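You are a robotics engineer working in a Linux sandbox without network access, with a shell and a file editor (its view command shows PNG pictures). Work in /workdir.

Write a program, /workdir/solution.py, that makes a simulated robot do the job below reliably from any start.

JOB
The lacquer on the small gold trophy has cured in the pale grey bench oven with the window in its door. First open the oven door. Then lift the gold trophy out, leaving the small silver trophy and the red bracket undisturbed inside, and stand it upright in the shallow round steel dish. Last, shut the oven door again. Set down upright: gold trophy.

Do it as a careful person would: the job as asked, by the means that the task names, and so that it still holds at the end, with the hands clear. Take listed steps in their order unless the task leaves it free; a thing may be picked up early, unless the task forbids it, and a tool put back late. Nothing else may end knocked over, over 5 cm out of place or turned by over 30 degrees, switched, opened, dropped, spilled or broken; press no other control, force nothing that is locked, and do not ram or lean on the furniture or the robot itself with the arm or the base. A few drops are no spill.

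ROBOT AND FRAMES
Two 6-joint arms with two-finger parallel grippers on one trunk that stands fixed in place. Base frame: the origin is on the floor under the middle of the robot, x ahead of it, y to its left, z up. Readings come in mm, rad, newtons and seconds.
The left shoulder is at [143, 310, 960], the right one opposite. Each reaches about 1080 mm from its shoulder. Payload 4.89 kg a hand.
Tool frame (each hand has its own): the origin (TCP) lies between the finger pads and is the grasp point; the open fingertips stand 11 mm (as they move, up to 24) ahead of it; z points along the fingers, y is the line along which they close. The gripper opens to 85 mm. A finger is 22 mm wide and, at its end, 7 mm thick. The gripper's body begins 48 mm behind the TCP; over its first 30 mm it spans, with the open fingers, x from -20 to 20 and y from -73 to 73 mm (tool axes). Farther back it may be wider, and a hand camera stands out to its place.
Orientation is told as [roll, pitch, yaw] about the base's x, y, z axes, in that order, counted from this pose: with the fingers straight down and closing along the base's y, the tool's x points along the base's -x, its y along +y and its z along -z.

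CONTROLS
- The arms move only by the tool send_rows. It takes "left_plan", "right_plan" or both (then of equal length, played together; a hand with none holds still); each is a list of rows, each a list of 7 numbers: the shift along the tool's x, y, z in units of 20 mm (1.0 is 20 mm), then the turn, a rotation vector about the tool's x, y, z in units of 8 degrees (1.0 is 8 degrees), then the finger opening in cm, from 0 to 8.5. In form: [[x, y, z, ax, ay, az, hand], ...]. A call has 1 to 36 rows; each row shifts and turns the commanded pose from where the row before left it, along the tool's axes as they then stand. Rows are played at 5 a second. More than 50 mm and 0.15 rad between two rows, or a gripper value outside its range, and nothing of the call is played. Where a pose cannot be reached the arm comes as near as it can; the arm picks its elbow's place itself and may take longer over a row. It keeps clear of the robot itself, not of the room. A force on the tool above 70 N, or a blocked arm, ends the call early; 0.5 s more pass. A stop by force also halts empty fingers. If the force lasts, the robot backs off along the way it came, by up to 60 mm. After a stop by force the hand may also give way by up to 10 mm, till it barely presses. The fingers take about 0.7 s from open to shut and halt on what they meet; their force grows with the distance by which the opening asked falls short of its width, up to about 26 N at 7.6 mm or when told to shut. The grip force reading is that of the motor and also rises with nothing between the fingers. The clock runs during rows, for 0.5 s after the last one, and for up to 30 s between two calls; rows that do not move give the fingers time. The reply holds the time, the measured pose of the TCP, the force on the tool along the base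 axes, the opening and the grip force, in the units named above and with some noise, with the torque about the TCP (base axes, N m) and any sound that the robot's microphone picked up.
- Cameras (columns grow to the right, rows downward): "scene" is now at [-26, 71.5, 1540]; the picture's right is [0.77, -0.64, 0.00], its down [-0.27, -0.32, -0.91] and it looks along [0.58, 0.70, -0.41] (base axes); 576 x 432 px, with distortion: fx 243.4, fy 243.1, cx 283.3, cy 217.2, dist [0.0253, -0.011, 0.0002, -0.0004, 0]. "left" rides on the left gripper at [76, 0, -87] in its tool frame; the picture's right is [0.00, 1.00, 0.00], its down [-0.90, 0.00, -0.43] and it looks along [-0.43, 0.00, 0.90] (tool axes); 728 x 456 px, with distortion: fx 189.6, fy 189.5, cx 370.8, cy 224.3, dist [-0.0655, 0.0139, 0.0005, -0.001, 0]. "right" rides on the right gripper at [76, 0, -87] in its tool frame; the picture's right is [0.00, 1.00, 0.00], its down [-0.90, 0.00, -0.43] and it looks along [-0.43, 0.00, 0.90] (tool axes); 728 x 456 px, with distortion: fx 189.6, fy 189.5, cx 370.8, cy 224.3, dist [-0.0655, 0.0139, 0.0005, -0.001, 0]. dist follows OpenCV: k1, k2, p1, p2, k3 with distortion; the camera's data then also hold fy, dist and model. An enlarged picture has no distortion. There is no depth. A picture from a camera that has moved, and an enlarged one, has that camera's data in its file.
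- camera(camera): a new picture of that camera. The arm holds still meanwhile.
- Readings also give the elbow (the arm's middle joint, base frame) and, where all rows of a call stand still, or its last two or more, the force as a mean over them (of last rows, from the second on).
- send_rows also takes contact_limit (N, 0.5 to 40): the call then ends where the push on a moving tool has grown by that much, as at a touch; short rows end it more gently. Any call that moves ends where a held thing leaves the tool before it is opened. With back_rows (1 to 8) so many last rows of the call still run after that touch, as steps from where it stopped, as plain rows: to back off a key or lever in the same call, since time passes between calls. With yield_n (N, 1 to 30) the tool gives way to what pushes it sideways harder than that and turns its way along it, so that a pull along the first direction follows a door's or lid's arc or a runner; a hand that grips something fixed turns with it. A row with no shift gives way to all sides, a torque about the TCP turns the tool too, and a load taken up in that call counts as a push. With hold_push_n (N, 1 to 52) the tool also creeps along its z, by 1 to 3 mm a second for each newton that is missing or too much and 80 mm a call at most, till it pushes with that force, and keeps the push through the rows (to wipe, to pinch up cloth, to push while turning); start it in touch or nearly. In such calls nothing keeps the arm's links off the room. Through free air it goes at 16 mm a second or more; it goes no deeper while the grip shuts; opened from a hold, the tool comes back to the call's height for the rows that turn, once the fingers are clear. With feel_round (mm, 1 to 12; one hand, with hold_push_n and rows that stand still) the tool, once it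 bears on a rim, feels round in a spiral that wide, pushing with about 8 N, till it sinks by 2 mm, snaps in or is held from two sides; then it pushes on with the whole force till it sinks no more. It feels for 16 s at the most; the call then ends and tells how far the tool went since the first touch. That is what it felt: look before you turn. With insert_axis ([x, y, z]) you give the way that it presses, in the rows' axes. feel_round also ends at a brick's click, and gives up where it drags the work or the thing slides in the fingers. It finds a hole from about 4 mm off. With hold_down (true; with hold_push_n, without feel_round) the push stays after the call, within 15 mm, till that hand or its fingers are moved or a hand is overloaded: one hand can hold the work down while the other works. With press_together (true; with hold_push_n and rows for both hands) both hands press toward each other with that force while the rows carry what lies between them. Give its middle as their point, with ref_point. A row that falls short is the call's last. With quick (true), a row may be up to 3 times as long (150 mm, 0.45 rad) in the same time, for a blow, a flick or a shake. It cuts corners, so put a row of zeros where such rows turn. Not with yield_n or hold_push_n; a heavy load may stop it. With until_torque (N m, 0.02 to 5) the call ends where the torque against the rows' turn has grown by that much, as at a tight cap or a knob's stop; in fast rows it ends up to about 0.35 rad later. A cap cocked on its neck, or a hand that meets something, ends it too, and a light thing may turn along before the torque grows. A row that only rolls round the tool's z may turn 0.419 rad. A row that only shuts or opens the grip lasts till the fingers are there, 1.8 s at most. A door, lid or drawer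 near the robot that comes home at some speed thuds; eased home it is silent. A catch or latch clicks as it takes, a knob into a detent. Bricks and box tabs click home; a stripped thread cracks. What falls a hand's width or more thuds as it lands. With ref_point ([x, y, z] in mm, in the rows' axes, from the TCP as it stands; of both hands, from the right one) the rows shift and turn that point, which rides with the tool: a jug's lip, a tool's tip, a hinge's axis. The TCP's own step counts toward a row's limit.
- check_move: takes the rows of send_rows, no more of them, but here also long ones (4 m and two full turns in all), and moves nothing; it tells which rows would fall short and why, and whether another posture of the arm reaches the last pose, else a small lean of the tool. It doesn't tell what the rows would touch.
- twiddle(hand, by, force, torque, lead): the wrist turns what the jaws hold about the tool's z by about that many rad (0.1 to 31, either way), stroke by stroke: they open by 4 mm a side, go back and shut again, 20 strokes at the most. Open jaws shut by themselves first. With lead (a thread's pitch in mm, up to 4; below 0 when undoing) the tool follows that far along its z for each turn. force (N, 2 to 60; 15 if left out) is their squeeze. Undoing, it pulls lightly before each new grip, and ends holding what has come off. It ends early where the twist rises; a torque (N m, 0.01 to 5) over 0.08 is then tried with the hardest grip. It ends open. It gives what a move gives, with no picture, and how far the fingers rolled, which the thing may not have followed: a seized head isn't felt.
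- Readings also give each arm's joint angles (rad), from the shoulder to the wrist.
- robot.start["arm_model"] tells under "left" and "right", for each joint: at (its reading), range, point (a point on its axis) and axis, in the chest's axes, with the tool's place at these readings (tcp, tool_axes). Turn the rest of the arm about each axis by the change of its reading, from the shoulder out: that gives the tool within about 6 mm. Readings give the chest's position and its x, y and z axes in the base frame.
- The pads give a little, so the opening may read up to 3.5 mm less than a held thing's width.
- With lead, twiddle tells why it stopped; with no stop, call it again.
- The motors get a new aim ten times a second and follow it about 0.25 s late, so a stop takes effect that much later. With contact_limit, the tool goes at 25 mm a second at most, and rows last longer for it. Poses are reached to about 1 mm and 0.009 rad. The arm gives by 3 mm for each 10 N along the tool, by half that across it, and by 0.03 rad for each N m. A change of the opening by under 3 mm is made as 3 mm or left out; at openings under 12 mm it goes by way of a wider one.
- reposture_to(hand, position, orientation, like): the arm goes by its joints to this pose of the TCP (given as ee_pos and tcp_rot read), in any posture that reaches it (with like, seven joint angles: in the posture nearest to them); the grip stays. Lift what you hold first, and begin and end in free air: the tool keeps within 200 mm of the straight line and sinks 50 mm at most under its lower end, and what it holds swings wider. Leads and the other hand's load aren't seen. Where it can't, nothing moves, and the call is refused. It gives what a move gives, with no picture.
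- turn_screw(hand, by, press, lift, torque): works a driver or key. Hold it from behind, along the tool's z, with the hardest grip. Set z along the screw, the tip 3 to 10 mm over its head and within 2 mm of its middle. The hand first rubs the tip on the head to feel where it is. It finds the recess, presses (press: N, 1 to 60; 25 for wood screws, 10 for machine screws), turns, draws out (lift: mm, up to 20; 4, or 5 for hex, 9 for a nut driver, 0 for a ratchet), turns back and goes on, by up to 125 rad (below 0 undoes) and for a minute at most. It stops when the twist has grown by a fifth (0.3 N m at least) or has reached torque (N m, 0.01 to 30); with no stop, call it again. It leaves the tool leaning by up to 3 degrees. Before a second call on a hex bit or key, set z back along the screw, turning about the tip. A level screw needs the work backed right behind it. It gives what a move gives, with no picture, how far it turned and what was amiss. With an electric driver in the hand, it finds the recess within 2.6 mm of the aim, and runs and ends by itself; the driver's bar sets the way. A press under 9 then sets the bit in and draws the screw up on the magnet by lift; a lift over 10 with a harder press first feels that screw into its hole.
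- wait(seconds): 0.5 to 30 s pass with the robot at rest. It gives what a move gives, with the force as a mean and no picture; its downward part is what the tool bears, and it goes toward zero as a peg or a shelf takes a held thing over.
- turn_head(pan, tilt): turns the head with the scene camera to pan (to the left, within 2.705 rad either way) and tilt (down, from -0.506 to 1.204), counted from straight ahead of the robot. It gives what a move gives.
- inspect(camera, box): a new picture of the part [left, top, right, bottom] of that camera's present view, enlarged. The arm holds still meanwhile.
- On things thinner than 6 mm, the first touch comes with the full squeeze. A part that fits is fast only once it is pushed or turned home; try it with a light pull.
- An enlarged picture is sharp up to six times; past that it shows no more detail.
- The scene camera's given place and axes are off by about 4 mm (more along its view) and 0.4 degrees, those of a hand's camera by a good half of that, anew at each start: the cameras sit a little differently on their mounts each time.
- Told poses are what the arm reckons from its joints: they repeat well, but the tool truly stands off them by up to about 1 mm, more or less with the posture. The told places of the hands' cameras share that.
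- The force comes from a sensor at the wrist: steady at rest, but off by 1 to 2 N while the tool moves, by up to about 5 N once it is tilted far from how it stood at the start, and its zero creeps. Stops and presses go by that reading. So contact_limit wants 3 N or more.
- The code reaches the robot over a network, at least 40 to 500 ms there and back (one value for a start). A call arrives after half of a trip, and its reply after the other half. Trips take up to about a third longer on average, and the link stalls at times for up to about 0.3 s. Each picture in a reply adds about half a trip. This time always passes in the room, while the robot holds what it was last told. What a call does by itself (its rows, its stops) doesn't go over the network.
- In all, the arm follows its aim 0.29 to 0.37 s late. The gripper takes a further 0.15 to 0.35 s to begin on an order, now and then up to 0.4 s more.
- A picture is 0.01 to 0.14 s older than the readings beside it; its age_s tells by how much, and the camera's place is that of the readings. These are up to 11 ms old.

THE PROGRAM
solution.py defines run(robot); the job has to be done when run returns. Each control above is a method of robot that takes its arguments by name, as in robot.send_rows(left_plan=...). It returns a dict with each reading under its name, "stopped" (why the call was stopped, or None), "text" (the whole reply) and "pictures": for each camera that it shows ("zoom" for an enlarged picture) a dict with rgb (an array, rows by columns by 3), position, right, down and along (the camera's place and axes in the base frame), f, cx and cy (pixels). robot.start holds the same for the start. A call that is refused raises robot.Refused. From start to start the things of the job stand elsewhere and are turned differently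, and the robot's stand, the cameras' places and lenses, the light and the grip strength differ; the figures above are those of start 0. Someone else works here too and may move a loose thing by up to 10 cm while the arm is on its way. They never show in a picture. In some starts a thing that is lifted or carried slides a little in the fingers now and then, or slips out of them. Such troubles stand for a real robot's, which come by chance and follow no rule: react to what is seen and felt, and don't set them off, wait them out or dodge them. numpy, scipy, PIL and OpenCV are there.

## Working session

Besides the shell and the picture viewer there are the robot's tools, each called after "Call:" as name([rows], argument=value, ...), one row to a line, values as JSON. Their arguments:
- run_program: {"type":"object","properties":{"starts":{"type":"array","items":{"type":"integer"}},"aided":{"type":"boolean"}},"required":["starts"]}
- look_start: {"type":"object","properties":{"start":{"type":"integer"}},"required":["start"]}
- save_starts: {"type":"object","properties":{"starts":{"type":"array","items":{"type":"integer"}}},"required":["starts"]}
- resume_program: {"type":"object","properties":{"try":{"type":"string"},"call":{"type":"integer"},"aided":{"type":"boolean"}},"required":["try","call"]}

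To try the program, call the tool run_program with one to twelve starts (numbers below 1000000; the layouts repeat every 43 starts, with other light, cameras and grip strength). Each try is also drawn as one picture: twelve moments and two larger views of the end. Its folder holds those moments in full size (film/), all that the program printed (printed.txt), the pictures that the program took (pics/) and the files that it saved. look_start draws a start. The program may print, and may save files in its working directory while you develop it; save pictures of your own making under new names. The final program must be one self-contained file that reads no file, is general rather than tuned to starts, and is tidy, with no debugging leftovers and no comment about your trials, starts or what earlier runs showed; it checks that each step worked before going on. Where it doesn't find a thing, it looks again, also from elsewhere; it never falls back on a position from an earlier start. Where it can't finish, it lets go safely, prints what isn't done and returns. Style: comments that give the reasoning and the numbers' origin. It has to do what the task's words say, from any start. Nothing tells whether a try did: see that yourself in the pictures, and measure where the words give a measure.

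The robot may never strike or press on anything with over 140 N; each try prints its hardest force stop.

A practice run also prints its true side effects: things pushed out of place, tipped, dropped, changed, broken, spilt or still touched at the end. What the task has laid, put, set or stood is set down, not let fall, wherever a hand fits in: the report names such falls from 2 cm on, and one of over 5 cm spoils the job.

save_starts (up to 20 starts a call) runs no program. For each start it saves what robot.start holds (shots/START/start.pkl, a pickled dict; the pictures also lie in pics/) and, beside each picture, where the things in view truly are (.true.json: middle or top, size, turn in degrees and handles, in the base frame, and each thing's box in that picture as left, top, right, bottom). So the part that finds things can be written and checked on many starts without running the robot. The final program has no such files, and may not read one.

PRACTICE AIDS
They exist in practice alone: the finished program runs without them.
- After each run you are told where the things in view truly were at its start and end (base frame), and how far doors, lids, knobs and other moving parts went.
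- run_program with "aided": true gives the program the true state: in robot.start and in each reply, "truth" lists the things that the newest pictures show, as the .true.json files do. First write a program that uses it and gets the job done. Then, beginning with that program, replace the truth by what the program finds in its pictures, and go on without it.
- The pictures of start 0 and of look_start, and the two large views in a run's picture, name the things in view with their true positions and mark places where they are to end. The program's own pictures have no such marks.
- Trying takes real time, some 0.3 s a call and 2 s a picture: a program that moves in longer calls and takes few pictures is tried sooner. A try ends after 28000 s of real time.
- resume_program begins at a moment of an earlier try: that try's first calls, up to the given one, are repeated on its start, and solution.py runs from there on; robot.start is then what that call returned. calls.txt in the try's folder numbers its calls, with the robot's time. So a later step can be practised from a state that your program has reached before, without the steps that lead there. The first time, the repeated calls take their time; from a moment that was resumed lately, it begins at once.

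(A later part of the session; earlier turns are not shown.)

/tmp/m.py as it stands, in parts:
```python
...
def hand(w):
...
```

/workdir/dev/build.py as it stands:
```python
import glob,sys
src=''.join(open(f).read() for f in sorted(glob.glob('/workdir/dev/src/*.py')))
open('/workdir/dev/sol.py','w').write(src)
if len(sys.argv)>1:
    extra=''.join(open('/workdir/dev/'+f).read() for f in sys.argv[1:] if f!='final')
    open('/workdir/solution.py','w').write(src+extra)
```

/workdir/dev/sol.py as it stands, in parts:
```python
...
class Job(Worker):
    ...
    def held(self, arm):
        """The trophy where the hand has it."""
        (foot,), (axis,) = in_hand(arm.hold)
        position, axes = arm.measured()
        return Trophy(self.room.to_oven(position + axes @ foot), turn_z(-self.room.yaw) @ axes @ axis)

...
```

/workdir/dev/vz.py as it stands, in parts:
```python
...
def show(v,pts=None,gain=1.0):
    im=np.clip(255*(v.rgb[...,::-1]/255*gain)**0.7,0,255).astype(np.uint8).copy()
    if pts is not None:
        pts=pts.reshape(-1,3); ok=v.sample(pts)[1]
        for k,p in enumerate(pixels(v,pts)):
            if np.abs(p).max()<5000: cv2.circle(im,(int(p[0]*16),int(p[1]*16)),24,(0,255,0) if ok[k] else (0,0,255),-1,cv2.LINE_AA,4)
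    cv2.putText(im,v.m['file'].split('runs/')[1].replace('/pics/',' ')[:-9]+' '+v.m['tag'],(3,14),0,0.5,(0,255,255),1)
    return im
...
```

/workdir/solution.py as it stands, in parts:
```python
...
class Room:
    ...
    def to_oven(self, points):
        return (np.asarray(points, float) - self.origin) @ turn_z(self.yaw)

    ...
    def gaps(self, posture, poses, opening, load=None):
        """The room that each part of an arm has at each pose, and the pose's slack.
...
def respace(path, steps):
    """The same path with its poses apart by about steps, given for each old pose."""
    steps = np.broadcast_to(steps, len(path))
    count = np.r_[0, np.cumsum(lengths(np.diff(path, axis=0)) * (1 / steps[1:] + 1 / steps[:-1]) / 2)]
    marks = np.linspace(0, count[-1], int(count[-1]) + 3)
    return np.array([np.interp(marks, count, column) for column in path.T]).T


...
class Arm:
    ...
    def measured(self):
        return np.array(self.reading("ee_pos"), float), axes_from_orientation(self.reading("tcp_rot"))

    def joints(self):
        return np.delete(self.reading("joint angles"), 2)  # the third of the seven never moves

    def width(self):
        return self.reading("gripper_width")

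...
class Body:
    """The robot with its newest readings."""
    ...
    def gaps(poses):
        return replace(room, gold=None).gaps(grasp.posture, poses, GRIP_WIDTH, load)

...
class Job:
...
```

```bash
cd /workdir; cat > dev/logged.py <<'EOF'


# ---- development only: logging
import time as _time, json as _json, pickle as _pickle, traceback as _tb
np.set_printoptions(precision=1,suppress=True,linewidth=170)
_LOG=open('log.txt','w')
def log(*a): print(*a,file=_LOG,flush=True)
def _nm(p): return p.hand[0].upper()+' B'[p.back]+'uo'[p.over]
def _gs(g): return '%s y%3.0f p%3.0f r%4.0f h%3.0f s%2.0f w%2.0f'%(_nm(g.posture),*np.degrees(g[1:4]),*g[4:7])
def _ts(t): return 'None' if t is None else '%s%s'%(t.foot,'' if t.stands else ' ax[%.2f %.2f %.2f]'%tuple(t.axis))
_N=[0]; _TRUTH={}; _META=[]; _JOB=[]; _PICS=[0]
_call=Body.call
def _truth(r):
    tr=[t for t in r.get('truth',[]) if t['name']=='trophy']
    for t in r.get('truth',[]):
        if t['name']!='trophy': _TRUTH[t['name']]=t
    if len(tr)==2: _TRUTH['gold'],_TRUTH['silver']=tr
    elif len(tr)==1 and 'silver' in _TRUTH:
        _TRUTH['silver' if np.linalg.norm(np.subtract(tr[0]['centre'],_TRUTH['silver']['centre']))<20 else 'gold']=tr[0]
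def _tt(name):
    return _JOB[0].room.to_oven(_TRUTH[name]['centre']) if name in _TRUTH and 'centre' in _TRUTH[name] else ''
def call(self,control,**a):
    try: r=_call(self,control,**a)
    except Trouble as e:
        _N[0]+=1; log('  #%d REFUSED'%_N[0],e); raise
    _N[0]+=1; _truth(r)
    ex=[l for l in r['text'].split('\n') if not l.startswith(('left_','right_','chest','head','clock','stopped','stops so')) and 'joints allow' not in l]
    h='left' if 'left_plan' in a or a.get('hand')=='left' else 'right'
    if control in('send_rows','reposture_to'):
        log('  #%d %.0fs %s %s n%d %s'%(_N[0],r['clock'],h[0],control[:4],len(a.get(h+'_plan',[])),'cl%d'%a['contact_limit'] if 'contact_limit' in a else ''),_JOB[0].room.to_oven(r[h+'_ee_pos']),'F',r[h+'_force'],'w',r[h+'_gripper_width'],('STOP '+r['stopped'][:150]) if r['stopped'] else '',' | '.join(ex)[:220])
    if control=='wait': log('  #%d wait'%_N[0],r['left_force'],r['right_force'])
    if control=='inspect':
        j=_JOB[0]; p=r['pictures']['zoom']
        _META.append(dict(n=_N[0],camera=a['camera'],tag=list(_STACK),door=j.room.door,joints={h:x.joints() for h,x in j.arms.items()},width={h:x.width() for h,x in j.arms.items()},tool={h:x.measured() for h,x in j.arms.items()},
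            truth=dict(_TRUTH),origin=j.room.origin,yaw=j.room.yaw,mounts=copy.deepcopy(j.mounts),
            room={k:(tuple(v) if isinstance(v,tuple) else v) for k,v in vars(j.room).items()},hold={h:x.hold and (tuple(x.hold[0]),*x.hold[1:]) for h,x in j.arms.items()}))
        _pickle.dump(_META,open('meta.pkl','wb')); log('  #%d look'%_N[0],a['camera'],a['box'])
    return r
Body.call=call
_STACK=[]
def _trace(name,after=None):
    f=getattr(Job,name)
    def g(self,*a,**k):
        log('>'*(len(_STACK)+1),name); _STACK.append(name); t=_time.process_time()
        try: r=f(self,*a,**k)
        except Trouble as e:
            log('<'*len(_STACK),name,'TROUBLE',e); raise
        finally: _STACK.pop()
        if after: log('<'*(len(_STACK)+1),name,'cpu %.0fs'%(_time.process_time()-t),*after(self,r,*a))
        return r
    setattr(Job,name,g)
_init=Job.__init__
def _i(self,robot):
    _JOB.append(self); _truth(robot.start); _init(self,robot)
Job.__init__=_i
_oven=lambda s,r,*a:(s.room.origin,'%.2f'%np.degrees(s.room.yaw))
_gold=lambda s,r,*a:(r,'gold',_ts(s.room.gold),'true mid',_tt('gold'))
_dish=lambda s,r,*a:(r,'dish',s.room.dish,[_tt(k) for k in _TRUTH if 'dish' in k])
_door=lambda s,r,*a:('door %.1f'%np.degrees(s.room.door),'clicks',s.body.clicks)
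for _n,_a in dict(find_oven=_oven,study_oven=_oven,swing_door=_door,look_at_door=_door,
    survey=lambda s,r:(*_gold(s,r),'silver',_ts(s.room.silver),_tt('silver'),'bracket',s.room.bracket),
    search_bench=_gold,find_dish=_dish,follow_dish=_dish,check_gold=_gold,check_stood=_gold,release=_gold,
    check_hold=lambda s,r,arm,*a:(_gs(arm.hold),'held',_ts(s.held(arm)),'mid',s.held(arm).middle,'true',_tt('gold')),
    lower=lambda s,r,*a:(r,),pick_up=None,carry=None,put_down=None,put_aside=None).items():
    if hasattr(Job,_n): _trace(_n,_a)
def _wrap(name,show):
    f=globals()[name]
    def g(*a,**k):
        t=_time.process_time(); r=f(*a,**k); log('   ',name,*show(r,*a,**k),'%.1fs'%(_time.process_time()-t)); return r
    globals()[name]=g
def _shp(p,gaps,start,goal,*a):
    e=gaps(np.array([start,goal])); return ('ends',e.min(1),e.argmin(1),None if p is None else 'n%d room %.1f'%(len(p),gaps(respace(p,3.)).min()))
_wrap('find_path',_shp)
_wrap('fit_oven',lambda r,*a:('%.2f'%r,))
_wrap('fit_trophy',lambda r,*a,**k:(_ts(r[0]),'plain %.2f'%r[1]))
_wrap('fit_hold',lambda r,*a:(_gs(r[0]),'plain %.2f'%r[1]))
_wrap('spot_dish',lambda r,*a:(r,))
_wrap('spot_oven',lambda r,*a:(r,))
_opts=grasp_options
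def grasp_options(*a):
    for p in _opts(*a):
        log('PLAN',_gs(p[0]),_ts(p[1])); yield p
_run=run
def run(robot):
    try: _run(robot)
    except Exception:
        log(_tb.format_exc()); raise
    finally: log('END cpu %.0f s, %d calls'%(_time.process_time(),_N[0]))
EOF
python3 dev/build.py logged.py && python3 -m py_compile solution.py; ls runs | tail -5
```

```text
029_start61
029_start66
029_start70
029_start74
030_start1
```

Call:
run_program(starts=[1], aided=true)

```text
start 1: the program ran to its end; ended at 220 s after 72 calls; force stops 0; side effects: none; picture: runs/031_start1/film.png
truly, at the start (base frame, mm): curing oven door middle [815.0, 30.0, 1074.0], turned to 0.0 degrees (shut 0.0, open 110.0); trophy middle [884.0, -20.0, 1048.0], turned -155.0 degrees; steel parts dish middle [823.0, -395.0, 913.0], turned 85.0 degrees; trophy middle [1021.0, -70.0, 1048.0], turned 153.0 degrees; powdered bracket middle [999.0, 130.0, 1018.0], turned -60.0 degrees; curing oven heat dial middle [818.0, -225.0, 1100.0], turned to 0.0 degrees (shut 0.0, open 90.0)
truly, at the end (base frame, mm): curing oven door middle [815.0, 30.0, 1074.0], turned to 0.0 degrees (shut 0.0, open 110.0); trophy middle [823.0, -394.0, 956.0], turned -153.0 degrees; steel parts dish middle [823.0, -395.0, 913.0], turned 85.0 degrees; trophy middle [1021.0, -70.0, 1048.0], turned 153.0 degrees; powdered bracket middle [999.0, 130.0, 1018.0], turned -60.0 degrees
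truly, parts that move: curing oven door turns from 0 (shut) to 110 (open) degrees: 0 at the start, 0 to 108.4 on the way, 0 at the end; curing oven heat dial turns from 0 (shut) to 90 (open) degrees: 0 at the start, 0 to 0 on the way, 0 at the end; curing oven start button slides from 0 (shut) to 5 (open) mm: -0 at the start, -0 to -0 on the way, -0 at the end; curing oven stop button slides from 0 (shut) to 5 (open) mm: -0 at the start, -0 to -0 on the way, -0 at the end; curing oven fan turns from 0 (shut) to 360 (open) degrees: 0 at the start, 0 to 0 on the way, 0 at the end; paint shaker start button slides from 0 (shut) to 5 (open) mm: -0 at the start, -0 to -0 on the way, -0 at the end; paint shaker stop button slides from 0 (shut) to 5 (open) mm: -0 at the start, -0 to -0 on the way, -0 at the end; shaker cradle slides from -15 (shut) to 15 (open) mm: -0 at the start, -0 to -0 on the way, -0 at the end
Done: the gold trophy stands in the dish and the oven is shut.
```

```bash
cd /workdir; cut -c1-210 runs/031_start1/log.txt
```

```text
  #1 4s l send n15  [ 448.5  272.4 1370.6] F [-0.2, -0.2, 1.3] w 85.3  
  #2 5s l repo n0  [ 448.7  272.2 1370.5] F [0.0, -0.1, 1.3] w 85.3  
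  #3 9s r send n15  [ 448.3 -271.9 1370.1] F [-3.8, 1.2, -0.1] w 85.3  
  #4 10s r repo n0  [ 448.4 -272.1 1370.3] F [-3.5, 1.2, -0.1] w 85.3  
> find_oven
  #5 look left [179, 201, 562, 441]
  #6 look right [179, 201, 562, 441]
  #7 look scene [0, 0, 576, 432]
    spot_oven [808.5 202.8 900.    0. ] 0.5s
  #8 look scene [232, 126, 406, 256]
    fit_oven 0.93 0.0s
< find_oven cpu 1s [804.2 202.4 900.1] -0.20
> study_oven
    find_path ends [79.1 79.4] [146 144] n15 room 68.4 0.1s
  #9 17s l send n14  [-287.8 -169.   314.9] F [0.2, 0.8, 1.4] w 85.3  
  #10 look left [225, 0, 639, 259]
    find_path ends [79.4 42. ] [144 141] n16 room 42.0 0.1s
  #11 24s l send n30  [-216.  -182.4  283.7] F [0.7, -0.7, 1.6] w 85.3  
  #12 look left [8, 0, 494, 304]
    fit_oven 0.97 0.0s
< study_oven cpu 2s [802.  209.7 899.9] 0.11
> swing_door
  #13 28s l send n3  [-214.8 -188.5  283.7] F [0.9, -0.4, 1.6] w 30.3  
    find_path ends [42.   9.7] [141  10] n22 room 8.6 0.8s
  #14 35s l send n24  [ -35.8 -329.5  181. ] F [-0.1, -0.2, 1.8] w 30.3  
  #15 37s l send n3  [ -35.9 -329.4  181. ] F [-0.2, 0.9, 1.7] w 9.5  
  #16 39s l send n7  [ -57.6 -326.5  181. ] F [2.4, 1.6, 1.5] w 9.5  
  #17 62s l send n36 cl30 [-317.6   94.3  181.3] F [4.7, 2.0, 0.0] w 9.5  
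  #18 65s l send n3 cl30 [-300.4  139.8  181. ] F [3.5, 0.6, 3.1] w 9.5  
  #19 68s l send n3  [-300.4  139.7  181. ] F [-1.0, 4.1, 0.4] w 29.9  
    find_path ends [ 9.7 79.1] [ 11 146] n34 room 8.5 1.2s
  #20 76s l send n33  [-353.5   64.7  469.3] F [1.4, -0.3, 1.6] w 29.9  
>> look_at_door
  #21 look scene [125, 136, 387, 333]
<< look_at_door cpu 0s door 108.9 clicks 0
< swing_door cpu 2s door 108.9 clicks 0
> survey
    find_path ends [79.1 35.2] [146 144] n19 room 35.2 0.1s
  #22 82s l send n18  [-131.6 -244.9  232.7] F [0.0, 0.2, 1.7] w 29.9  
  #23 look left [0, 0, 728, 456]
  #24 look left [178, 0, 533, 221]
    find_path ends [35.2 37.9] [144  44] n18 room 34.2 0.5s
  #25 90s l send n30  [-208.3  -27.6  309.2] F [-0.2, -0.1, 0.8] w 29.9  
  #26 look left [65, 0, 496, 270]
  #27 look left [220, 25, 507, 205]
    find_path ends [37.9 79.1] [ 44 146] n13 room 37.9 0.1s
  #28 94s l send n12  [-353.4   63.4  469.1] F [0.5, -0.8, 1.1] w 29.9  
    find_path ends [79.1 84. ] [146   3] n16 room 69.1 0.1s
  #29 98s r send n15  [ -90.9 -362.2  272.3] F [-4.0, 2.1, 1.6] w 85.3  
  #30 look right [37, 0, 728, 432]
  #31 look right [181, 0, 535, 221]
    find_path ends [84.  35.1] [  3 144] n18 room 35.1 0.1s
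  #32 106s r send n33  [-164.5 -137.   291.1] F [-3.7, 1.3, 1.3] w 85.3  
  #33 look right [0, 0, 728, 456]
  #34 look right [209, 0, 550, 213]
    find_path ends [35.1 79.1] [144 146] n19 room 35.1 0.1s
  #35 112s r send n18  [-354.  -480.5  470.2] F [-3.2, 1.3, -0.7] w 85.3  
  #36 look scene [230, 126, 405, 258]
    fit_oven 0.94 0.0s
    fit_trophy [  80.6 -229.7   96. ] plain 0.43 0.1s
    fit_trophy [ 217.1 -280.8   96. ] plain 0.21 0.1s
    fit_trophy [  80.5 -229.7   96. ] plain 0.43 0.1s
< survey cpu 3s True gold [  80.5 -229.7   96. ] true mid [  81.2 -230.2  148.2] silver [ 217.1 -280.8   96. ] [ 218.3 -280.2  148.2] bracket [195.  -80.3   5.3]
> find_dish
  #37 look scene [311, 154, 532, 320]
    spot_dish [  17.9 -603.1    4. ] 0.1s
< find_dish cpu 0s None dish [  17.9 -603.1    4. ] [array([  20.3, -605.2,   13.2])]
PLAN R u y -3 p 26 r   0 h 92 s 4 w85 [  17.9 -603.1    4. ]
    find_path ends [79.1 20.3] [146   2] n23 room 19.5 0.8s
    find_path ends [ 9.1 23.6] [ 81 172] n26 room 9.1 1.3s
> pick_up
  #38 120s r send n3  [-353.9 -481.9  470.8] F [-3.1, 1.1, -0.4] w 85.3  
    find_path ends [79.1 20.3] [146   2] n23 room 19.5 0.9s
  #39 125s r send n12  [-130.6 -314.2  288.8] F [-3.7, 1.3, 0.3] w 85.3  
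>> check_gold
  #40 look right [279, 23, 593, 220]
    fit_trophy [  88.5 -228.    96. ] plain 0.48 0.0s
    fit_trophy [  81.4 -229.6   96. ] plain 0.44 0.2s
<< check_gold cpu 0s None gold [  81.4 -229.6   96. ] true mid [  81.2 -230.2  148.2]
    find_path ends [70.4 20.3] [138   2] n12 room 19.7 0.6s
  #41 128s r send n5  [ -43.5 -247.1  223.2] F [-3.6, 1.6, 0.3] w 85.3  
>> check_gold
  #42 look right [128, 0, 642, 322]
    fit_trophy [  83.7 -229.6   96. ] plain 0.52 0.0s
    fit_trophy [  81.5 -229.6   96. ] plain 0.45 0.2s
<< check_gold cpu 0s None gold [  81.5 -229.6   96. ] true mid [  81.2 -230.2  148.2]
    find_path ends [58.5 20.3] [138   2] n8 room 19.5 0.6s
  #43 131s r send n4  [  21.1 -222.9  185.4] F [-2.7, 1.3, -0.6] w 85.3  
>> check_gold
  #44 look right [0, 0, 728, 456]
    fit_trophy [  83.2 -230.2   96. ] plain 0.49 0.0s
    fit_trophy [  81.5 -229.6   96. ] plain 0.45 0.2s
<< check_gold cpu 0s None gold [  81.5 -229.6   96. ] true mid [  81.2 -230.2  148.2]
    find_path ends [39.6 20.3] [3 2] n6 room 19.5 0.5s
  #45 134s r send n5  [  77.5 -228.7  189.4] F [-3.2, 1.0, -0.4] w 85.3  
  #46 136s r send n3  [  77.6 -229.2  189.7] F [-3.8, 0.0, -0.4] w 45.9  
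  #47 138s r send n4 cl9 [  78.3 -228.   198.6] F [-3.1, 0.8, -3.4] w 45.9  
> put_down
>> carry
    find_path ends [ 9.2 23.6] [ 82 172] n27 room 9.2 0.9s
  #48 144s r send n19  [ -83.1 -487.7  156.4] F [-2.8, 1.3, -2.8] w 45.9  
>>> check_hold
  #49 look right [0, 0, 728, 456]
  #50 look scene [335, 178, 488, 292]
    fit_hold R u y -3 p 22 r   1 h 90 s 7 w85 plain 0.54 0.2s
<<< check_hold cpu 0s R u y -3 p 22 r   1 h 90 s 7 w85 held [ -83.9 -490.2   63.4] ax[0.08 0.03 1.00] mid [ -79.6 -488.7  115.2] true [ -79.7 -488.3  115.2]
>>> follow_dish
    spot_dish [  21.9 -605.3    4. ] 0.1s
<<< follow_dish cpu 0s True dish [  21.9 -605.3    4. ] [array([  20.3, -605.2,   13.2])]
    find_path ends [22.  23.7] [172 172] n9 room 21.1 0.1s
  #51 147s r send n8  [  15.1 -605.1  138.6] F [-3.1, 1.2, -2.7] w 45.9  
>>> check_hold
  #52 look right [0, 0, 728, 456]
  #53 look scene [332, 172, 492, 292]
    fit_hold R u y -3 p 22 r   0 h 91 s 7 w85 plain 0.56 0.2s
<<< check_hold cpu 0s R u y -3 p 22 r   0 h 91 s 7 w85 held [  22.  -604.1   45.3] ax[-0.00 -0.01 1.00] mid [  21.8 -604.7   97.3] true [  21.3 -604.2   98.2]
>>> follow_dish
    spot_dish [  18.2 -604.6    4. ] 0.1s
<<< follow_dish cpu 0s True dish [  18.2 -604.6    4. ] [array([  20.3, -605.2,   13.2])]
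>> lower
  #54 wait [0.5, -0.6, 0.6] [-3.5, 1.1, -2.7]
  #55 154s r send n29 cl3 [  11.7 -604.1   98.2] F [-2.9, 0.9, 0.3] w 45.9 STOP stopped in row 17 (right hand): the force on the tool changed by as much as was asked; the commanded pose now lies on the row's li
  #56 155s r send n3  [  11.6 -604.    98.2] F [-2.8, 1.0, 0.2] w 45.9  
  #57 wait [0.4, -0.8, 0.6] [-2.8, 0.9, 0.2]
<< lower cpu 0s True
>> release
  #58 158s r send n3  [  11.6 -604.    98.1] F [-3.3, 1.0, 0.2] w 83.0  
<< release cpu 0s None gold [  18.3 -603.7    4.9] true mid [  20.3 -604.2   56.2]
> check_stood
    find_path ends [18.6 79.1] [  2 146] n21 room 18.5 0.8s
  #59 161s r send n4  [ -69.9 -592.9  146.6] F [-3.1, 0.3, -0.4] w 83.0  
  #60 look right [120, 0, 627, 317]
    find_path ends [72.7 79.1] [  1 146] n17 room 51.4 0.1s
  #61 166s r send n16  [-352.8 -479.2  471.6] F [-3.0, 0.8, -0.4] w 83.0  
  #62 167s r repo n0  [-354.2 -482.8  470.9] F [-3.5, 1.1, -0.3] w 83.0  
  #63 look scene [358, 187, 458, 262]
    fit_trophy [  20.8 -604.3    3.7] ax[0.01 0.00 1.00] plain 0.50 0.1s
    fit_trophy [  21.2 -604.1    3.7] plain 0.50 0.1s
>> follow_dish
    spot_dish [  17.  -604.8    4. ] 0.1s
<< follow_dish cpu 0s True dish [  17.  -604.8    4. ] [array([  20.3, -605.2,   13.2])]
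< check_stood cpu 1s None gold [  21.2 -604.1    3.7] true mid [  20.3 -604.2   56.2]
> swing_door
  #64 170s l send n3  [-354.3   62.1  469.1] F [0.5, -0.3, 1.4] w 29.9  
    find_path ends [79.1  9.7] [146  11] n32 room 8.5 1.3s
  #65 178s l send n31  [-300.7  138.5  180.5] F [-0.4, 3.9, -0.6] w 29.9  
  #66 181s l send n3  [-301.3  139.   180.4] F [-3.0, 4.2, -0.5] w 9.5  
  #67 205s l send n36 cl30 [ -86.9 -320.4  180.6] F [1.5, 6.8, 1.1] w 9.5  
  #68 206s l send n2 cl30 [ -65.1 -325.8  180.9] F [1.3, 5.1, 0.3] w 9.5  
  #69 209s l send n8  [ -36.2 -329.7  181. ] F [-0.7, 7.3, 0.0] w 9.5  heard: click
  #70 211s l send n3  [ -36.2 -329.6  181. ] F [0.7, 0.0, 1.0] w 29.9  
    find_path ends [ 8.7 79.1] [  2 146] n32 room 8.7 1.0s
  #71 219s l send n31  [-354.4   61.5  468.1] F [0.8, -1.3, 0.5] w 29.9  
>> look_at_door
  #72 look scene [124, 136, 387, 332]
<< look_at_door cpu 0s door 0.2 clicks 1
< swing_door cpu 2s door 0.2 clicks 1
END cpu 24 s, 72 calls
```

View /workdir/runs/031_start1/film.png

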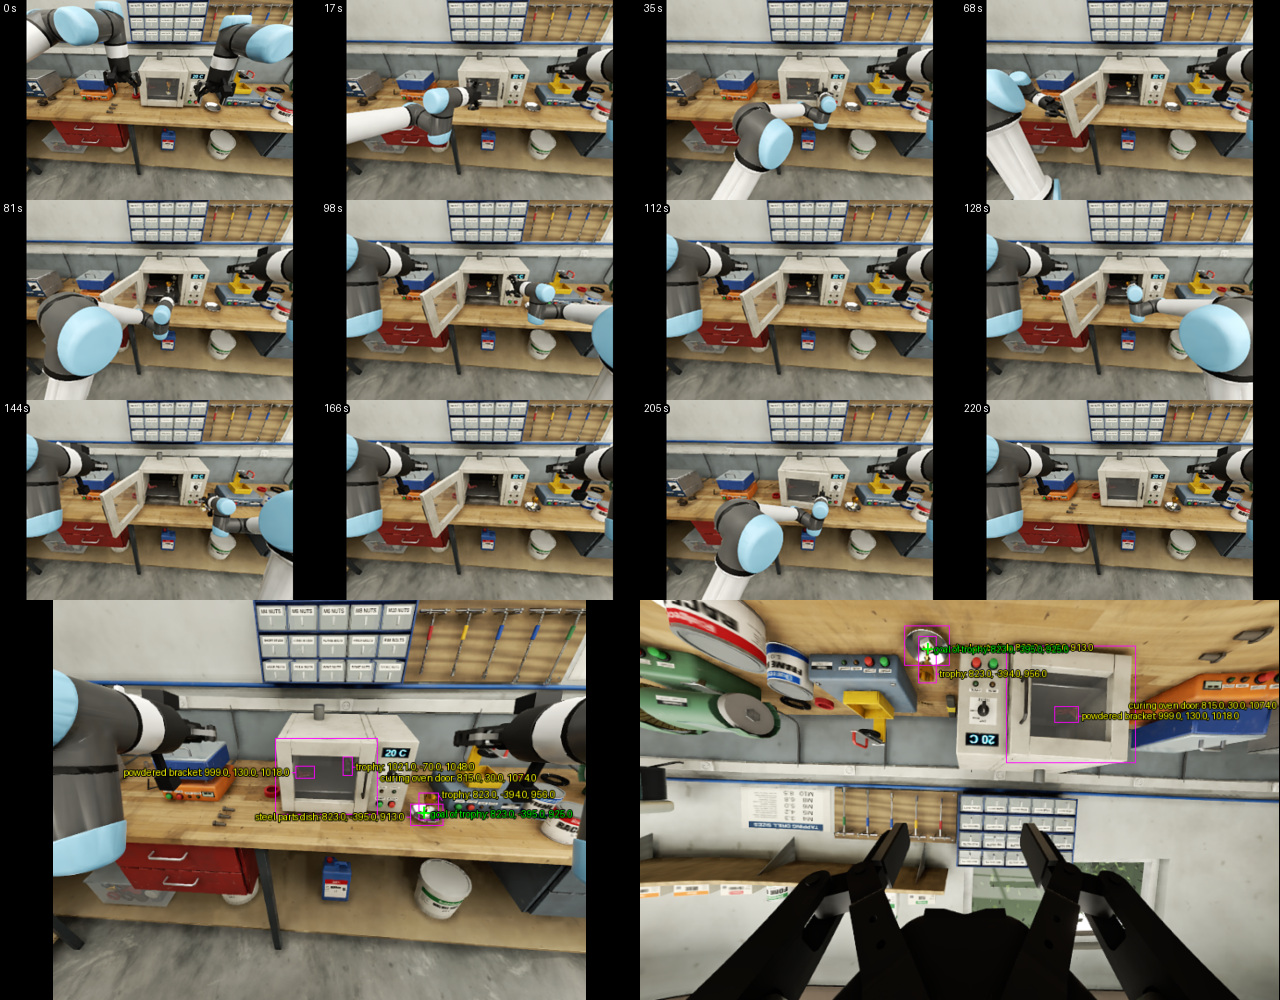

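```bash
cd /workdir; cat > dev/lg.sh <<'EOF'
#!/bin/bash
# brief log of runs
for d in "$@"; do echo "== $d"; grep -e STOP -e PLAN -e TROUBLE -e REFUSED -e "out of reach" -e "^<* survey" -e "^<* search_bench" -e "^<* swing_door" -e "^<* lower" -e "^<* check_stood" -e ^END -e Error -e "find_path.*None" $d/log.txt | sed 's/stopped in row \([0-9]*\) ([a-z]* hand): the force on the tool changed.*/touch row \1/' | uniq | cut -c1-200; done
EOF
chmod +x dev/lg.sh
```

```text
(no output)
```

Call:
run_program(starts=[0,3,4,5,6,7,46,48,50,54,56,59], aided=true)

```text
start 0: the program ran to its end; ended at 287 s after 94 calls; force stops 0; side effects: none; picture: runs/032_start0/film.png
truly, at the start (base frame, mm): curing oven door middle [555.0, 598.0, 1074.0], turned to 0.0 degrees (shut 0.0, open 110.0); trophy middle [638.0, 697.0, 1048.0], turned -138.0 degrees; steel parts dish middle [708.0, 326.0, 913.0], turned -77.0 degrees; trophy middle [727.0, 696.0, 1048.0], turned 154.0 degrees; powdered bracket middle [603.0, 796.0, 1018.0], turned 44.0 degrees; curing oven heat dial middle [738.0, 420.0, 1100.0], turned to 0.0 degrees (shut 0.0, open 90.0); curing oven start button middle [722.0, 439.0, 960.0], slid to -0.0 (shut 0.0, open 5.0); curing oven stop button middle [757.0, 404.0, 960.0], slid to -0.0 (shut 0.0, open 5.0)
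truly, at the end (base frame, mm): curing oven door middle [555.0, 598.0, 1074.0], turned to 0.0 degrees (shut 0.0, open 110.0); trophy middle [704.0, 326.0, 956.0], turned -160.0 degrees; steel parts dish middle [708.0, 326.0, 913.0], turned -77.0 degrees; trophy middle [727.0, 696.0, 1048.0], turned 154.0 degrees; powdered bracket middle [603.0, 796.0, 1018.0], turned 44.0 degrees; curing oven heat dial middle [738.0, 420.0, 1100.0], turned to 0.0 degrees (shut 0.0, open 90.0)
truly, parts that move: curing oven door turns from 0 (shut) to 110 (open) degrees: 0 at the start, 0 to 63.1 on the way, 0 at the end; curing oven heat dial turns from 0 (shut) to 90 (open) degrees: 0 at the start, 0 to 0 on the way, 0 at the end; curing oven start button slides from 0 (shut) to 5 (open) mm: -0 at the start, -0 to -0 on the way, -0 at the end; curing oven stop button slides from 0 (shut) to 5 (open) mm: -0 at the start, -0 to -0 on the way, -0 at the end; curing oven fan turns from 0 (shut) to 360 (open) degrees: 0 at the start, 0 to 0 on the way, 0 at the end; wing nuts drawer slides from 0 (shut) to 115 (open) mm: -0 at the start, -0 to -0 on the way, -0 at the end; paint shaker start button slides from 0 (shut) to 5 (open) mm: -0 at the start, -0 to -0 on the way, -0 at the end; paint shaker stop button slides from 0 (shut) to 5 (open) mm: -0 at the start, -0 to -0 on the way, -0 at the end
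Done: the gold trophy stands in the dish and the oven is shut.

start 3: the program ran to its end; ended at 215 s after 72 calls; force stops 0; side effects: none; picture: runs/032_start3/film.png
truly, at the start (base frame, mm): curing oven door middle [865.0, 79.0, 1074.0], turned to 0.0 degrees (shut 0.0, open 110.0); trophy middle [927.0, 174.0, 1048.0], turned 30.0 degrees; steel parts dish middle [757.0, -392.0, 913.0], turned -16.0 degrees; trophy middle [922.0, 95.0, 1048.0], turned -37.0 degrees; powdered bracket middle [1022.0, -15.0, 1018.0], turned -152.0 degrees; curing oven heat dial middle [868.0, -175.0, 1100.0], turned to 0.0 degrees (shut 0.0, open 90.0)
truly, at the end (base frame, mm): curing oven door middle [865.0, 79.0, 1074.0], turned to -0.0 degrees (shut 0.0, open 110.0); trophy middle [753.0, -394.0, 956.0], turned 5.0 degrees; steel parts dish middle [757.0, -392.0, 913.0], turned -16.0 degrees; trophy middle [922.0, 95.0, 1048.0], turned -37.0 degrees; powdered bracket middle [1022.0, -15.0, 1018.0], turned -152.0 degrees
truly, parts that move: curing oven door turns from 0 (shut) to 110 (open) degrees: 0 at the start, 0 to 108.2 on the way, -0 at the end; curing oven heat dial turns from 0 (shut) to 90 (open) degrees: 0 at the start, 0 to 0 on the way, 0 at the end; curing oven start button slides from 0 (shut) to 5 (open) mm: -0 at the start, -0 to -0 on the way, -0 at the end; curing oven stop button slides from 0 (shut) to 5 (open) mm: -0 at the start, -0 to -0 on the way, -0 at the end; curing oven fan turns from 0 (shut) to 360 (open) degrees: 0 at the start, 0 to 0 on the way, 0 at the end; paint shaker start button slides from 0 (shut) to 5 (open) mm: -0 at the start, -0 to -0 on the way, -0 at the end; paint shaker stop button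 slides from 0 (shut) to 5 (open) mm: -0 at the start, -0 to -0 on the way, -0 at the end; shaker clamp turns from 0 (shut) to 100 (open) degrees: -0 at the start, -0 to -0 on the way, -0 at the end
Done: the gold trophy stands in the dish and the oven is shut.

start 4: the program ran to its end; ended at 342 s after 92 calls; force stops 0; side effects: none; picture: runs/032_start4/film.png
truly, at the start (base frame, mm): curing oven door middle [815.0, 30.0, 1074.0], turned to 0.0 degrees (shut 0.0, open 110.0); trophy middle [983.0, 117.0, 1048.0], turned 29.0 degrees; steel parts dish middle [728.0, -285.0, 913.0], turned 67.0 degrees; trophy middle [867.0, 81.0, 1048.0], turned 178.0 degrees; powdered bracket middle [1041.0, -1.0, 1018.0], turned 126.0 degrees
truly, at the end (base frame, mm): curing oven door middle [815.0, 30.0, 1074.0], turned to -0.0 degrees (shut 0.0, open 110.0); trophy middle [721.0, -286.0, 956.0], turned 38.0 degrees; steel parts dish middle [728.0, -285.0, 913.0], turned 67.0 degrees; trophy middle [867.0, 81.0, 1048.0], turned 178.0 degrees; powdered bracket middle [1041.0, -1.0, 1018.0], turned 126.0 degrees
truly, parts that move: curing oven door turns from 0 (shut) to 110 (open) degrees: 0 at the start, 0 to 109 on the way, -0 at the end; curing oven heat dial turns from 0 (shut) to 90 (open) degrees: 0 at the start, 0 to 0 on the way, 0 at the end; curing oven start button slides from 0 (shut) to 5 (open) mm: -0 at the start, -0 to -0 on the way, -0 at the end; curing oven stop button slides from 0 (shut) to 5 (open) mm: -0 at the start, -0 to -0 on the way, -0 at the end; curing oven fan turns from 0 (shut) to 360 (open) degrees: 0 at the start, 0 to 0 on the way, 0 at the end; wing nuts drawer slides from 0 (shut) to 115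 (open) mm: 0 at the start, 0 to 0 on the way, 0 at the end; axle nuts drawer slides from 0 (shut) to 115 (open) mm: 0 at the start, 0 to 0 on the way, 0 at the end; lock nuts drawer slides from 0 (shut) to 115 (open) mm: 0 at the start, 0 to 0 on the way, 0 at the end
Done: the gold trophy stands in the dish and the oven is shut.

start 5: the program ran to its end; ended at 218 s after 75 calls; force stops 0; side effects: none; picture: runs/032_start5/film.png
truly, at the start (base frame, mm): curing oven door middle [865.0, 80.0, 1074.0], turned to 0.0 degrees (shut 0.0, open 110.0); trophy middle [941.0, 167.0, 1048.0], turned 90.0 degrees; steel parts dish middle [962.0, -365.0, 913.0], turned -44.0 degrees; trophy middle [1021.0, 21.0, 1048.0], turned 65.0 degrees; powdered bracket middle [937.0, 35.0, 1018.0], turned -8.0 degrees
truly, at the end (base frame, mm): curing oven door middle [865.0, 80.0, 1074.0], turned to -0.0 degrees (shut 0.0, open 110.0); trophy middle [962.0, -365.0, 956.0], turned 34.0 degrees; steel parts dish middle [962.0, -365.0, 913.0], turned -44.0 degrees; trophy middle [1021.0, 21.0, 1048.0], turned 65.0 degrees; powdered bracket middle [937.0, 35.0, 1018.0], turned -8.0 degrees
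truly, parts that move: curing oven door turns from 0 (shut) to 110 (open) degrees: 0 at the start, 0 to 108.9 on the way, -0 at the end; curing oven heat dial turns from 0 (shut) to 90 (open) degrees: 0 at the start, 0 to 0 on the way, 0 at the end; curing oven start button slides from 0 (shut) to 5 (open) mm: -0 at the start, -0 to -0 on the way, -0 at the end; curing oven stop button slides from 0 (shut) to 5 (open) mm: -0 at the start, -0 to -0 on the way, -0 at the end; curing oven fan turns from 0 (shut) to 360 (open) degrees: 0 at the start, 0 to 0 on the way, 0 at the end; paint shaker stop button slides from 0 (shut) to 5 (open) mm: -0 at the start, -0 to -0 on the way, -0 at the end; shaker clamp arm turns from 0 (shut) to 100 (open) degrees: -0 at the start, -0 to -0 on the way, -0 at the end; shaker clamp turns from 0 (shut) to 100 (open) degrees: -0 at the start, -0 to -0 on the way, -0 at the end
Done: the gold trophy stands in the dish and the oven is shut.

start 6: the program ran to its end; ended at 330 s after 111 calls; force stops 0; side effects: none; picture: runs/032_start6/film.png
truly, at the start (base frame, mm): curing oven door middle [865.0, 80.0, 1074.0], turned to 0.0 degrees (shut 0.0, open 110.0); trophy middle [1037.0, 179.0, 1048.0], turned -88.0 degrees; steel parts dish middle [853.0, -378.0, 913.0], turned -113.0 degrees; trophy middle [1029.0, 57.0, 1048.0], turned -92.0 degrees; powdered bracket middle [1110.0, 18.0, 1018.0], turned 55.0 degrees
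truly, at the end (base frame, mm): curing oven door middle [865.0, 80.0, 1074.0], turned to -0.0 degrees (shut 0.0, open 110.0); trophy middle [850.0, -379.0, 956.0], turned -109.0 degrees; steel parts dish middle [853.0, -378.0, 913.0], turned -113.0 degrees; trophy middle [1029.0, 57.0, 1048.0], turned -92.0 degrees; powdered bracket middle [1110.0, 18.0, 1018.0], turned 55.0 degrees
truly, parts that move: curing oven door turns from 0 (shut) to 110 (open) degrees: 0 at the start, 0 to 109.4 on the way, -0 at the end; curing oven heat dial turns from 0 (shut) to 90 (open) degrees: 0 at the start, 0 to 0 on the way, 0 at the end; curing oven start button slides from 0 (shut) to 5 (open) mm: -0 at the start, -0 to -0 on the way, -0 at the end; curing oven stop button slides from 0 (shut) to 5 (open) mm: -0 at the start, -0 to -0 on the way, -0 at the end; curing oven fan turns from 0 (shut) to 360 (open) degrees: 0 at the start, 0 to 0 on the way, 0 at the end; axle nuts drawer slides from 0 (shut) to 115 (open) mm: 0 at the start, 0 to 0 on the way, 0 at the end; paint shaker start button slides from 0 (shut) to 5 (open) mm: -0 at the start, -0 to -0 on the way, -0 at the end; paint shaker stop button slides from 0 (shut) to 5 (open) mm: -0 at the start, -0 to -0 on the way, -0 at the end
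Done: the gold trophy stands in the dish and the oven is shut.

start 7: the program ran to its end; ended at 289 s after 105 calls; force stops 0; side effects: none; picture: runs/032_start7/film.png
truly, at the start (base frame, mm): curing oven door middle [765.0, -20.0, 1074.0], turned to 0.0 degrees (shut 0.0, open 110.0); trophy middle [819.0, -50.0, 1048.0], turned 169.0 degrees; steel parts dish middle [711.0, -259.0, 913.0], turned -123.0 degrees; trophy middle [956.0, 63.0, 1048.0], turned 169.0 degrees; powdered bracket middle [865.0, 63.0, 1018.0], turned -174.0 degrees
truly, at the end (base frame, mm): curing oven door middle [765.0, -20.0, 1074.0], turned to 0.0 degrees (shut 0.0, open 110.0); trophy middle [706.0, -258.0, 956.0], turned 33.0 degrees; steel parts dish middle [711.0, -259.0, 913.0], turned -123.0 degrees; trophy middle [956.0, 63.0, 1048.0], turned 169.0 degrees; powdered bracket middle [865.0, 63.0, 1018.0], turned -174.0 degrees; curing oven heat dial middle [768.0, -275.0, 1100.0], turned to 0.0 degrees (shut 0.0, open 90.0)
truly, parts that move: curing oven door turns from 0 (shut) to 110 (open) degrees: 0 at the start, 0 to 108.9 on the way, 0 at the end; curing oven heat dial turns from 0 (shut) to 90 (open) degrees: 0 at the start, 0 to 0 on the way, 0 at the end; curing oven start button slides from 0 (shut) to 5 (open) mm: -0 at the start, -0 to -0 on the way, -0 at the end; curing oven stop button slides from 0 (shut) to 5 (open) mm: -0 at the start, -0 to -0 on the way, -0 at the end; curing oven fan turns from 0 (shut) to 360 (open) degrees: 0 at the start, 0 to 0 on the way, 0 at the end; paint shaker start button slides from 0 (shut) to 5 (open) mm: -0 at the start, -0 to -0 on the way, -0 at the end; paint shaker stop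 button slides from 0 (shut) to 5 (open) mm: -0 at the start, -0 to -0 on the way, -0 at the end
Looking again: the gold trophy slipped out of the fingers.
Done: the gold trophy stands in the dish and the oven is shut.

start 46: the program ran to its end; ended at 230 s after 72 calls; force stops 0; side effects: none; picture: runs/032_start46/film.png
truly, at the start (base frame, mm): curing oven door middle [865.0, 80.0, 1074.0], turned to 0.0 degrees (shut 0.0, open 110.0); trophy middle [927.0, 174.0, 1048.0], turned 30.0 degrees; steel parts dish middle [757.0, -392.0, 913.0], turned -16.0 degrees; trophy middle [922.0, 95.0, 1048.0], turned -37.0 degrees; powdered bracket middle [1022.0, -15.0, 1018.0], turned -152.0 degrees
truly, at the end (base frame, mm): curing oven door middle [865.0, 80.0, 1074.0], turned to -0.0 degrees (shut 0.0, open 110.0); trophy middle [753.0, -393.0, 956.0], turned 4.0 degrees; steel parts dish middle [757.0, -392.0, 913.0], turned -15.0 degrees; trophy middle [922.0, 95.0, 1048.0], turned -37.0 degrees; powdered bracket middle [1022.0, -15.0, 1018.0], turned -152.0 degrees
truly, parts that move: curing oven door turns from 0 (shut) to 110 (open) degrees: 0 at the start, 0 to 109 on the way, -0 at the end; curing oven heat dial turns from 0 (shut) to 90 (open) degrees: 0 at the start, 0 to 0 on the way, 0 at the end; curing oven start button slides from 0 (shut) to 5 (open) mm: -0 at the start, -0 to -0 on the way, -0 at the end; curing oven stop button slides from 0 (shut) to 5 (open) mm: -0 at the start, -0 to -0 on the way, -0 at the end; curing oven fan turns from 0 (shut) to 360 (open) degrees: 0 at the start, 0 to 0 on the way, 0 at the end; paint shaker start button slides from 0 (shut) to 5 (open) mm: -0 at the start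, -0 to -0 on the way, -0 at the end; paint shaker stop button slides from 0 (shut) to 5 (open) mm: -0 at the start, -0 to -0 on the way, -0 at the end; shaker clamp turns from 0 (shut) to 100 (open) degrees: -0 at the start, -0 to -0 on the way, -0 at the end
Done: the gold trophy stands in the dish and the oven is shut.

start 48: the program ran to its end; ended at 209 s after 72 calls; force stops 0; side effects: none; picture: runs/032_start48/film.png
truly, at the start (base frame, mm): curing oven door middle [865.0, 80.0, 1074.0], turned to 0.0 degrees (shut 0.0, open 110.0); trophy middle [941.0, 167.0, 1048.0], turned 90.0 degrees; steel parts dish middle [962.0, -365.0, 913.0], turned -44.0 degrees; trophy middle [1021.0, 21.0, 1048.0], turned 65.0 degrees; powdered bracket middle [937.0, 35.0, 1018.0], turned -8.0 degrees
truly, at the end (base frame, mm): curing oven door middle [865.0, 80.0, 1074.0], turned to -0.0 degrees (shut 0.0, open 110.0); trophy middle [958.0, -365.0, 956.0], turned 33.0 degrees; steel parts dish middle [962.0, -365.0, 913.0], turned -44.0 degrees; trophy middle [1021.0, 21.0, 1048.0], turned 65.0 degrees; powdered bracket middle [937.0, 35.0, 1018.0], turned -8.0 degrees
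truly, parts that move: curing oven door turns from 0 (shut) to 110 (open) degrees: 0 at the start, 0 to 108.9 on the way, -0 at the end; curing oven heat dial turns from 0 (shut) to 90 (open) degrees: 0 at the start, 0 to 0 on the way, 0 at the end; curing oven start button slides from 0 (shut) to 5 (open) mm: -0 at the start, -0 to -0 on the way, -0 at the end; curing oven stop button slides from 0 (shut) to 5 (open) mm: -0 at the start, -0 to -0 on the way, -0 at the end; curing oven fan turns from 0 (shut) to 360 (open) degrees: 0 at the start, 0 to 0 on the way, 0 at the end; paint shaker stop button slides from 0 (shut) to 5 (open) mm: -0 at the start, -0 to -0 on the way, -0 at the end; shaker clamp arm turns from 0 (shut) to 100 (open) degrees: -0 at the start, -0 to -0 on the way, -0 at the end; shaker clamp turns from 0 (shut) to 100 (open) degrees: -0 at the start, -0 to -0 on the way, -0 at the end
Done: the gold trophy stands in the dish and the oven is shut.

start 50: the program ran to its end; ended at 199 s after 73 calls; force stops 0; side effects: none; picture: runs/032_start50/film.png
truly, at the start (base frame, mm): curing oven door middle [765.0, -21.0, 1074.0], turned to 0.0 degrees (shut 0.0, open 110.0); trophy middle [819.0, -50.0, 1048.0], turned 169.0 degrees; steel parts dish middle [711.0, -259.0, 913.0], turned -123.0 degrees; trophy middle [956.0, 63.0, 1048.0], turned 169.0 degrees; powdered bracket middle [865.0, 63.0, 1018.0], turned -174.0 degrees
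truly, at the end (base frame, mm): curing oven door middle [765.0, -21.0, 1074.0], turned to -0.0 degrees (shut 0.0, open 110.0); trophy middle [710.0, -258.0, 956.0], turned 178.0 degrees; steel parts dish middle [711.0, -259.0, 913.0], turned -123.0 degrees; trophy middle [956.0, 63.0, 1048.0], turned 169.0 degrees; powdered bracket middle [865.0, 63.0, 1018.0], turned -174.0 degrees; curing oven heat dial middle [768.0, -275.0, 1100.0], turned to 0.0 degrees (shut 0.0, open 90.0)
truly, parts that move: curing oven door turns from 0 (shut) to 110 (open) degrees: 0 at the start, 0 to 109.2 on the way, -0 at the end; curing oven heat dial turns from 0 (shut) to 90 (open) degrees: 0 at the start, 0 to 0 on the way, 0 at the end; curing oven start button slides from 0 (shut) to 5 (open) mm: -0 at the start, -0 to -0 on the way, -0 at the end; curing oven stop button slides from 0 (shut) to 5 (open) mm: -0 at the start, -0 to -0 on the way, -0 at the end; curing oven fan turns from 0 (shut) to 360 (open) degrees: 0 at the start, 0 to 0 on the way, 0 at the end; paint shaker start button slides from 0 (shut) to 5 (open) mm: -0 at the start, -0 to -0 on the way, -0 at the end; paint shaker stop button slides from 0 (shut) to 5 (open) mm: -0 at the start, -0 to -0 on the way, -0 at the end
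Done: the gold trophy stands in the dish and the oven is shut.

start 54: the program ran to its end; ended at 213 s after 72 calls; force stops 0; side effects: none; picture: runs/032_start54/film.png
truly, at the start (base frame, mm): curing oven door middle [865.0, -21.0, 1074.0], turned to 0.0 degrees (shut 0.0, open 110.0); trophy middle [960.0, 18.0, 1048.0], turned 40.0 degrees; steel parts dish middle [828.0, -549.0, 913.0], turned 88.0 degrees; trophy middle [1036.0, -102.0, 1048.0], turned -63.0 degrees; powdered bracket middle [1095.0, -13.0, 1018.0], turned -3.0 degrees
truly, at the end (base frame, mm): curing oven door middle [865.0, -21.0, 1074.0], turned to 0.0 degrees (shut 0.0, open 110.0); trophy middle [827.0, -550.0, 956.0], turned 44.0 degrees; steel parts dish middle [828.0, -549.0, 913.0], turned 88.0 degrees; trophy middle [1036.0, -102.0, 1048.0], turned -63.0 degrees; powdered bracket middle [1095.0, -13.0, 1018.0], turned -3.0 degrees
truly, parts that move: curing oven door turns from 0 (shut) to 110 (open) degrees: 0 at the start, 0 to 108.5 on the way, 0 at the end; curing oven heat dial turns from 0 (shut) to 90 (open) degrees: 0 at the start, 0 to 0 on the way, 0 at the end; curing oven start button slides from 0 (shut) to 5 (open) mm: -0 at the start, -0 to -0 on the way, -0 at the end; curing oven stop button slides from 0 (shut) to 5 (open) mm: -0 at the start, -0 to -0 on the way, -0 at the end; curing oven fan turns from 0 (shut) to 360 (open) degrees: 0 at the start, 0 to 0 on the way, 0 at the end; paint shaker start button slides from 0 (shut) to 5 (open) mm: -0 at the start, -0 to -0 on the way, -0 at the end; paint shaker stop button slides from 0 (shut) to 5 (open) mm: -0 at the start, -0 to -0 on the way, -0 at the end; shaker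 clamp arm turns from 0 (shut) to 100 (open) degrees: -0 at the start, -0 to -0 on the way, -0 at the end
Done: the gold trophy stands in the dish and the oven is shut.

start 56: the program ran to its end; ended at 224 s after 73 calls; force stops 0; side effects: none; picture: runs/032_start56/film.png
truly, at the start (base frame, mm): curing oven door middle [865.0, 280.0, 1074.0], turned to 0.0 degrees (shut 0.0, open 110.0); trophy middle [1020.0, 223.0, 1048.0], turned 16.0 degrees; steel parts dish middle [753.0, -117.0, 913.0], turned -20.0 degrees; trophy middle [936.0, 299.0, 1048.0], turned -58.0 degrees; powdered bracket middle [1075.0, 374.0, 1018.0], turned 110.0 degrees
truly, at the end (base frame, mm): curing oven door middle [865.0, 280.0, 1074.0], turned to 0.0 degrees (shut 0.0, open 110.0); trophy middle [757.0, -118.0, 956.0], turned 28.0 degrees; steel parts dish middle [753.0, -117.0, 913.0], turned -20.0 degrees; trophy middle [936.0, 299.0, 1048.0], turned -58.0 degrees; powdered bracket middle [1075.0, 374.0, 1018.0], turned 110.0 degrees
truly, parts that move: curing oven door turns from 0 (shut) to 110 (open) degrees: 0 at the start, 0 to 108.5 on the way, 0 at the end; curing oven heat dial turns from 0 (shut) to 90 (open) degrees: 0 at the start, 0 to 0 on the way, 0 at the end; curing oven start button slides from 0 (shut) to 5 (open) mm: -0 at the start, -0 to -0 on the way, -0 at the end; curing oven stop button slides from 0 (shut) to 5 (open) mm: -0 at the start, -0 to -0 on the way, -0 at the end; curing oven fan turns from 0 (shut) to 360 (open) degrees: 0 at the start, 0 to 0 on the way, 0 at the end; wing nuts drawer slides from 0 (shut) to 115 (open) mm: 0 at the start, 0 to 0 on the way, 0 at the end; dome nuts drawer slides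 from 0 (shut) to 115 (open) mm: 0 at the start, 0 to 0 on the way, 0 at the end; axle nuts drawer slides from 0 (shut) to 115 (open) mm: 0 at the start, 0 to 0 on the way, 0 at the end
Done: the gold trophy stands in the dish and the oven is shut.

start 59: the program ran to its end; ended at 269 s after 89 calls; force stops 0; side effects: none; picture: runs/032_start59/film.png
truly, at the start (base frame, mm): curing oven door middle [815.0, -21.0, 1074.0], turned to 0.0 degrees (shut 0.0, open 110.0); trophy middle [871.0, 107.0, 1048.0], turned -160.0 degrees; steel parts dish middle [706.0, -383.0, 913.0], turned 66.0 degrees; trophy middle [943.0, -85.0, 1048.0], turned 97.0 degrees; powdered bracket middle [1031.0, 22.0, 1018.0], turned -4.0 degrees; curing oven heat dial middle [818.0, -275.0, 1100.0], turned to 0.0 degrees (shut 0.0, open 90.0); curing oven stop button middle [821.0, -300.0, 960.0], slid to -0.0 (shut 0.0, open 5.0); curing oven start button middle [821.0, -250.0, 960.0], slid to -0.0 (shut 0.0, open 5.0)
truly, at the end (base frame, mm): curing oven door middle [815.0, -21.0, 1074.0], turned to 0.0 degrees (shut 0.0, open 110.0); trophy middle [695.0, -380.0, 956.0], turned 154.0 degrees; steel parts dish middle [706.0, -383.0, 913.0], turned 66.0 degrees; trophy middle [943.0, -85.0, 1048.0], turned 97.0 degrees; powdered bracket middle [1031.0, 22.0, 1018.0], turned -4.0 degrees
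truly, parts that move: curing oven door turns from 0 (shut) to 110 (open) degrees: 0 at the start, 0 to 109 on the way, 0 at the end; curing oven heat dial turns from 0 (shut) to 90 (open) degrees: 0 at the start, 0 to 0 on the way, 0 at the end; curing oven stop button slides from 0 (shut) to 5 (open) mm: -0 at the start, -0 to -0 on the way, -0 at the end; curing oven start button slides from 0 (shut) to 5 (open) mm: -0 at the start, -0 to -0 on the way, -0 at the end; curing oven fan turns from 0 (shut) to 360 (open) degrees: 0 at the start, 0 to 0 on the way, 0 at the end; paint shaker start button slides from 0 (shut) to 5 (open) mm: -0 at the start, -0 to -0 on the way, -0 at the end; paint shaker stop button slides from 0 (shut) to 5 (open) mm: -0 at the start, -0 to -0 on the way, -0 at the end; shaker clamp turns from 0 (shut) to 100 (open) degrees: -0 at the start, -0 to -0 on the way, -0 at the end
Done: the gold trophy stands in the dish and the oven is shut.
```

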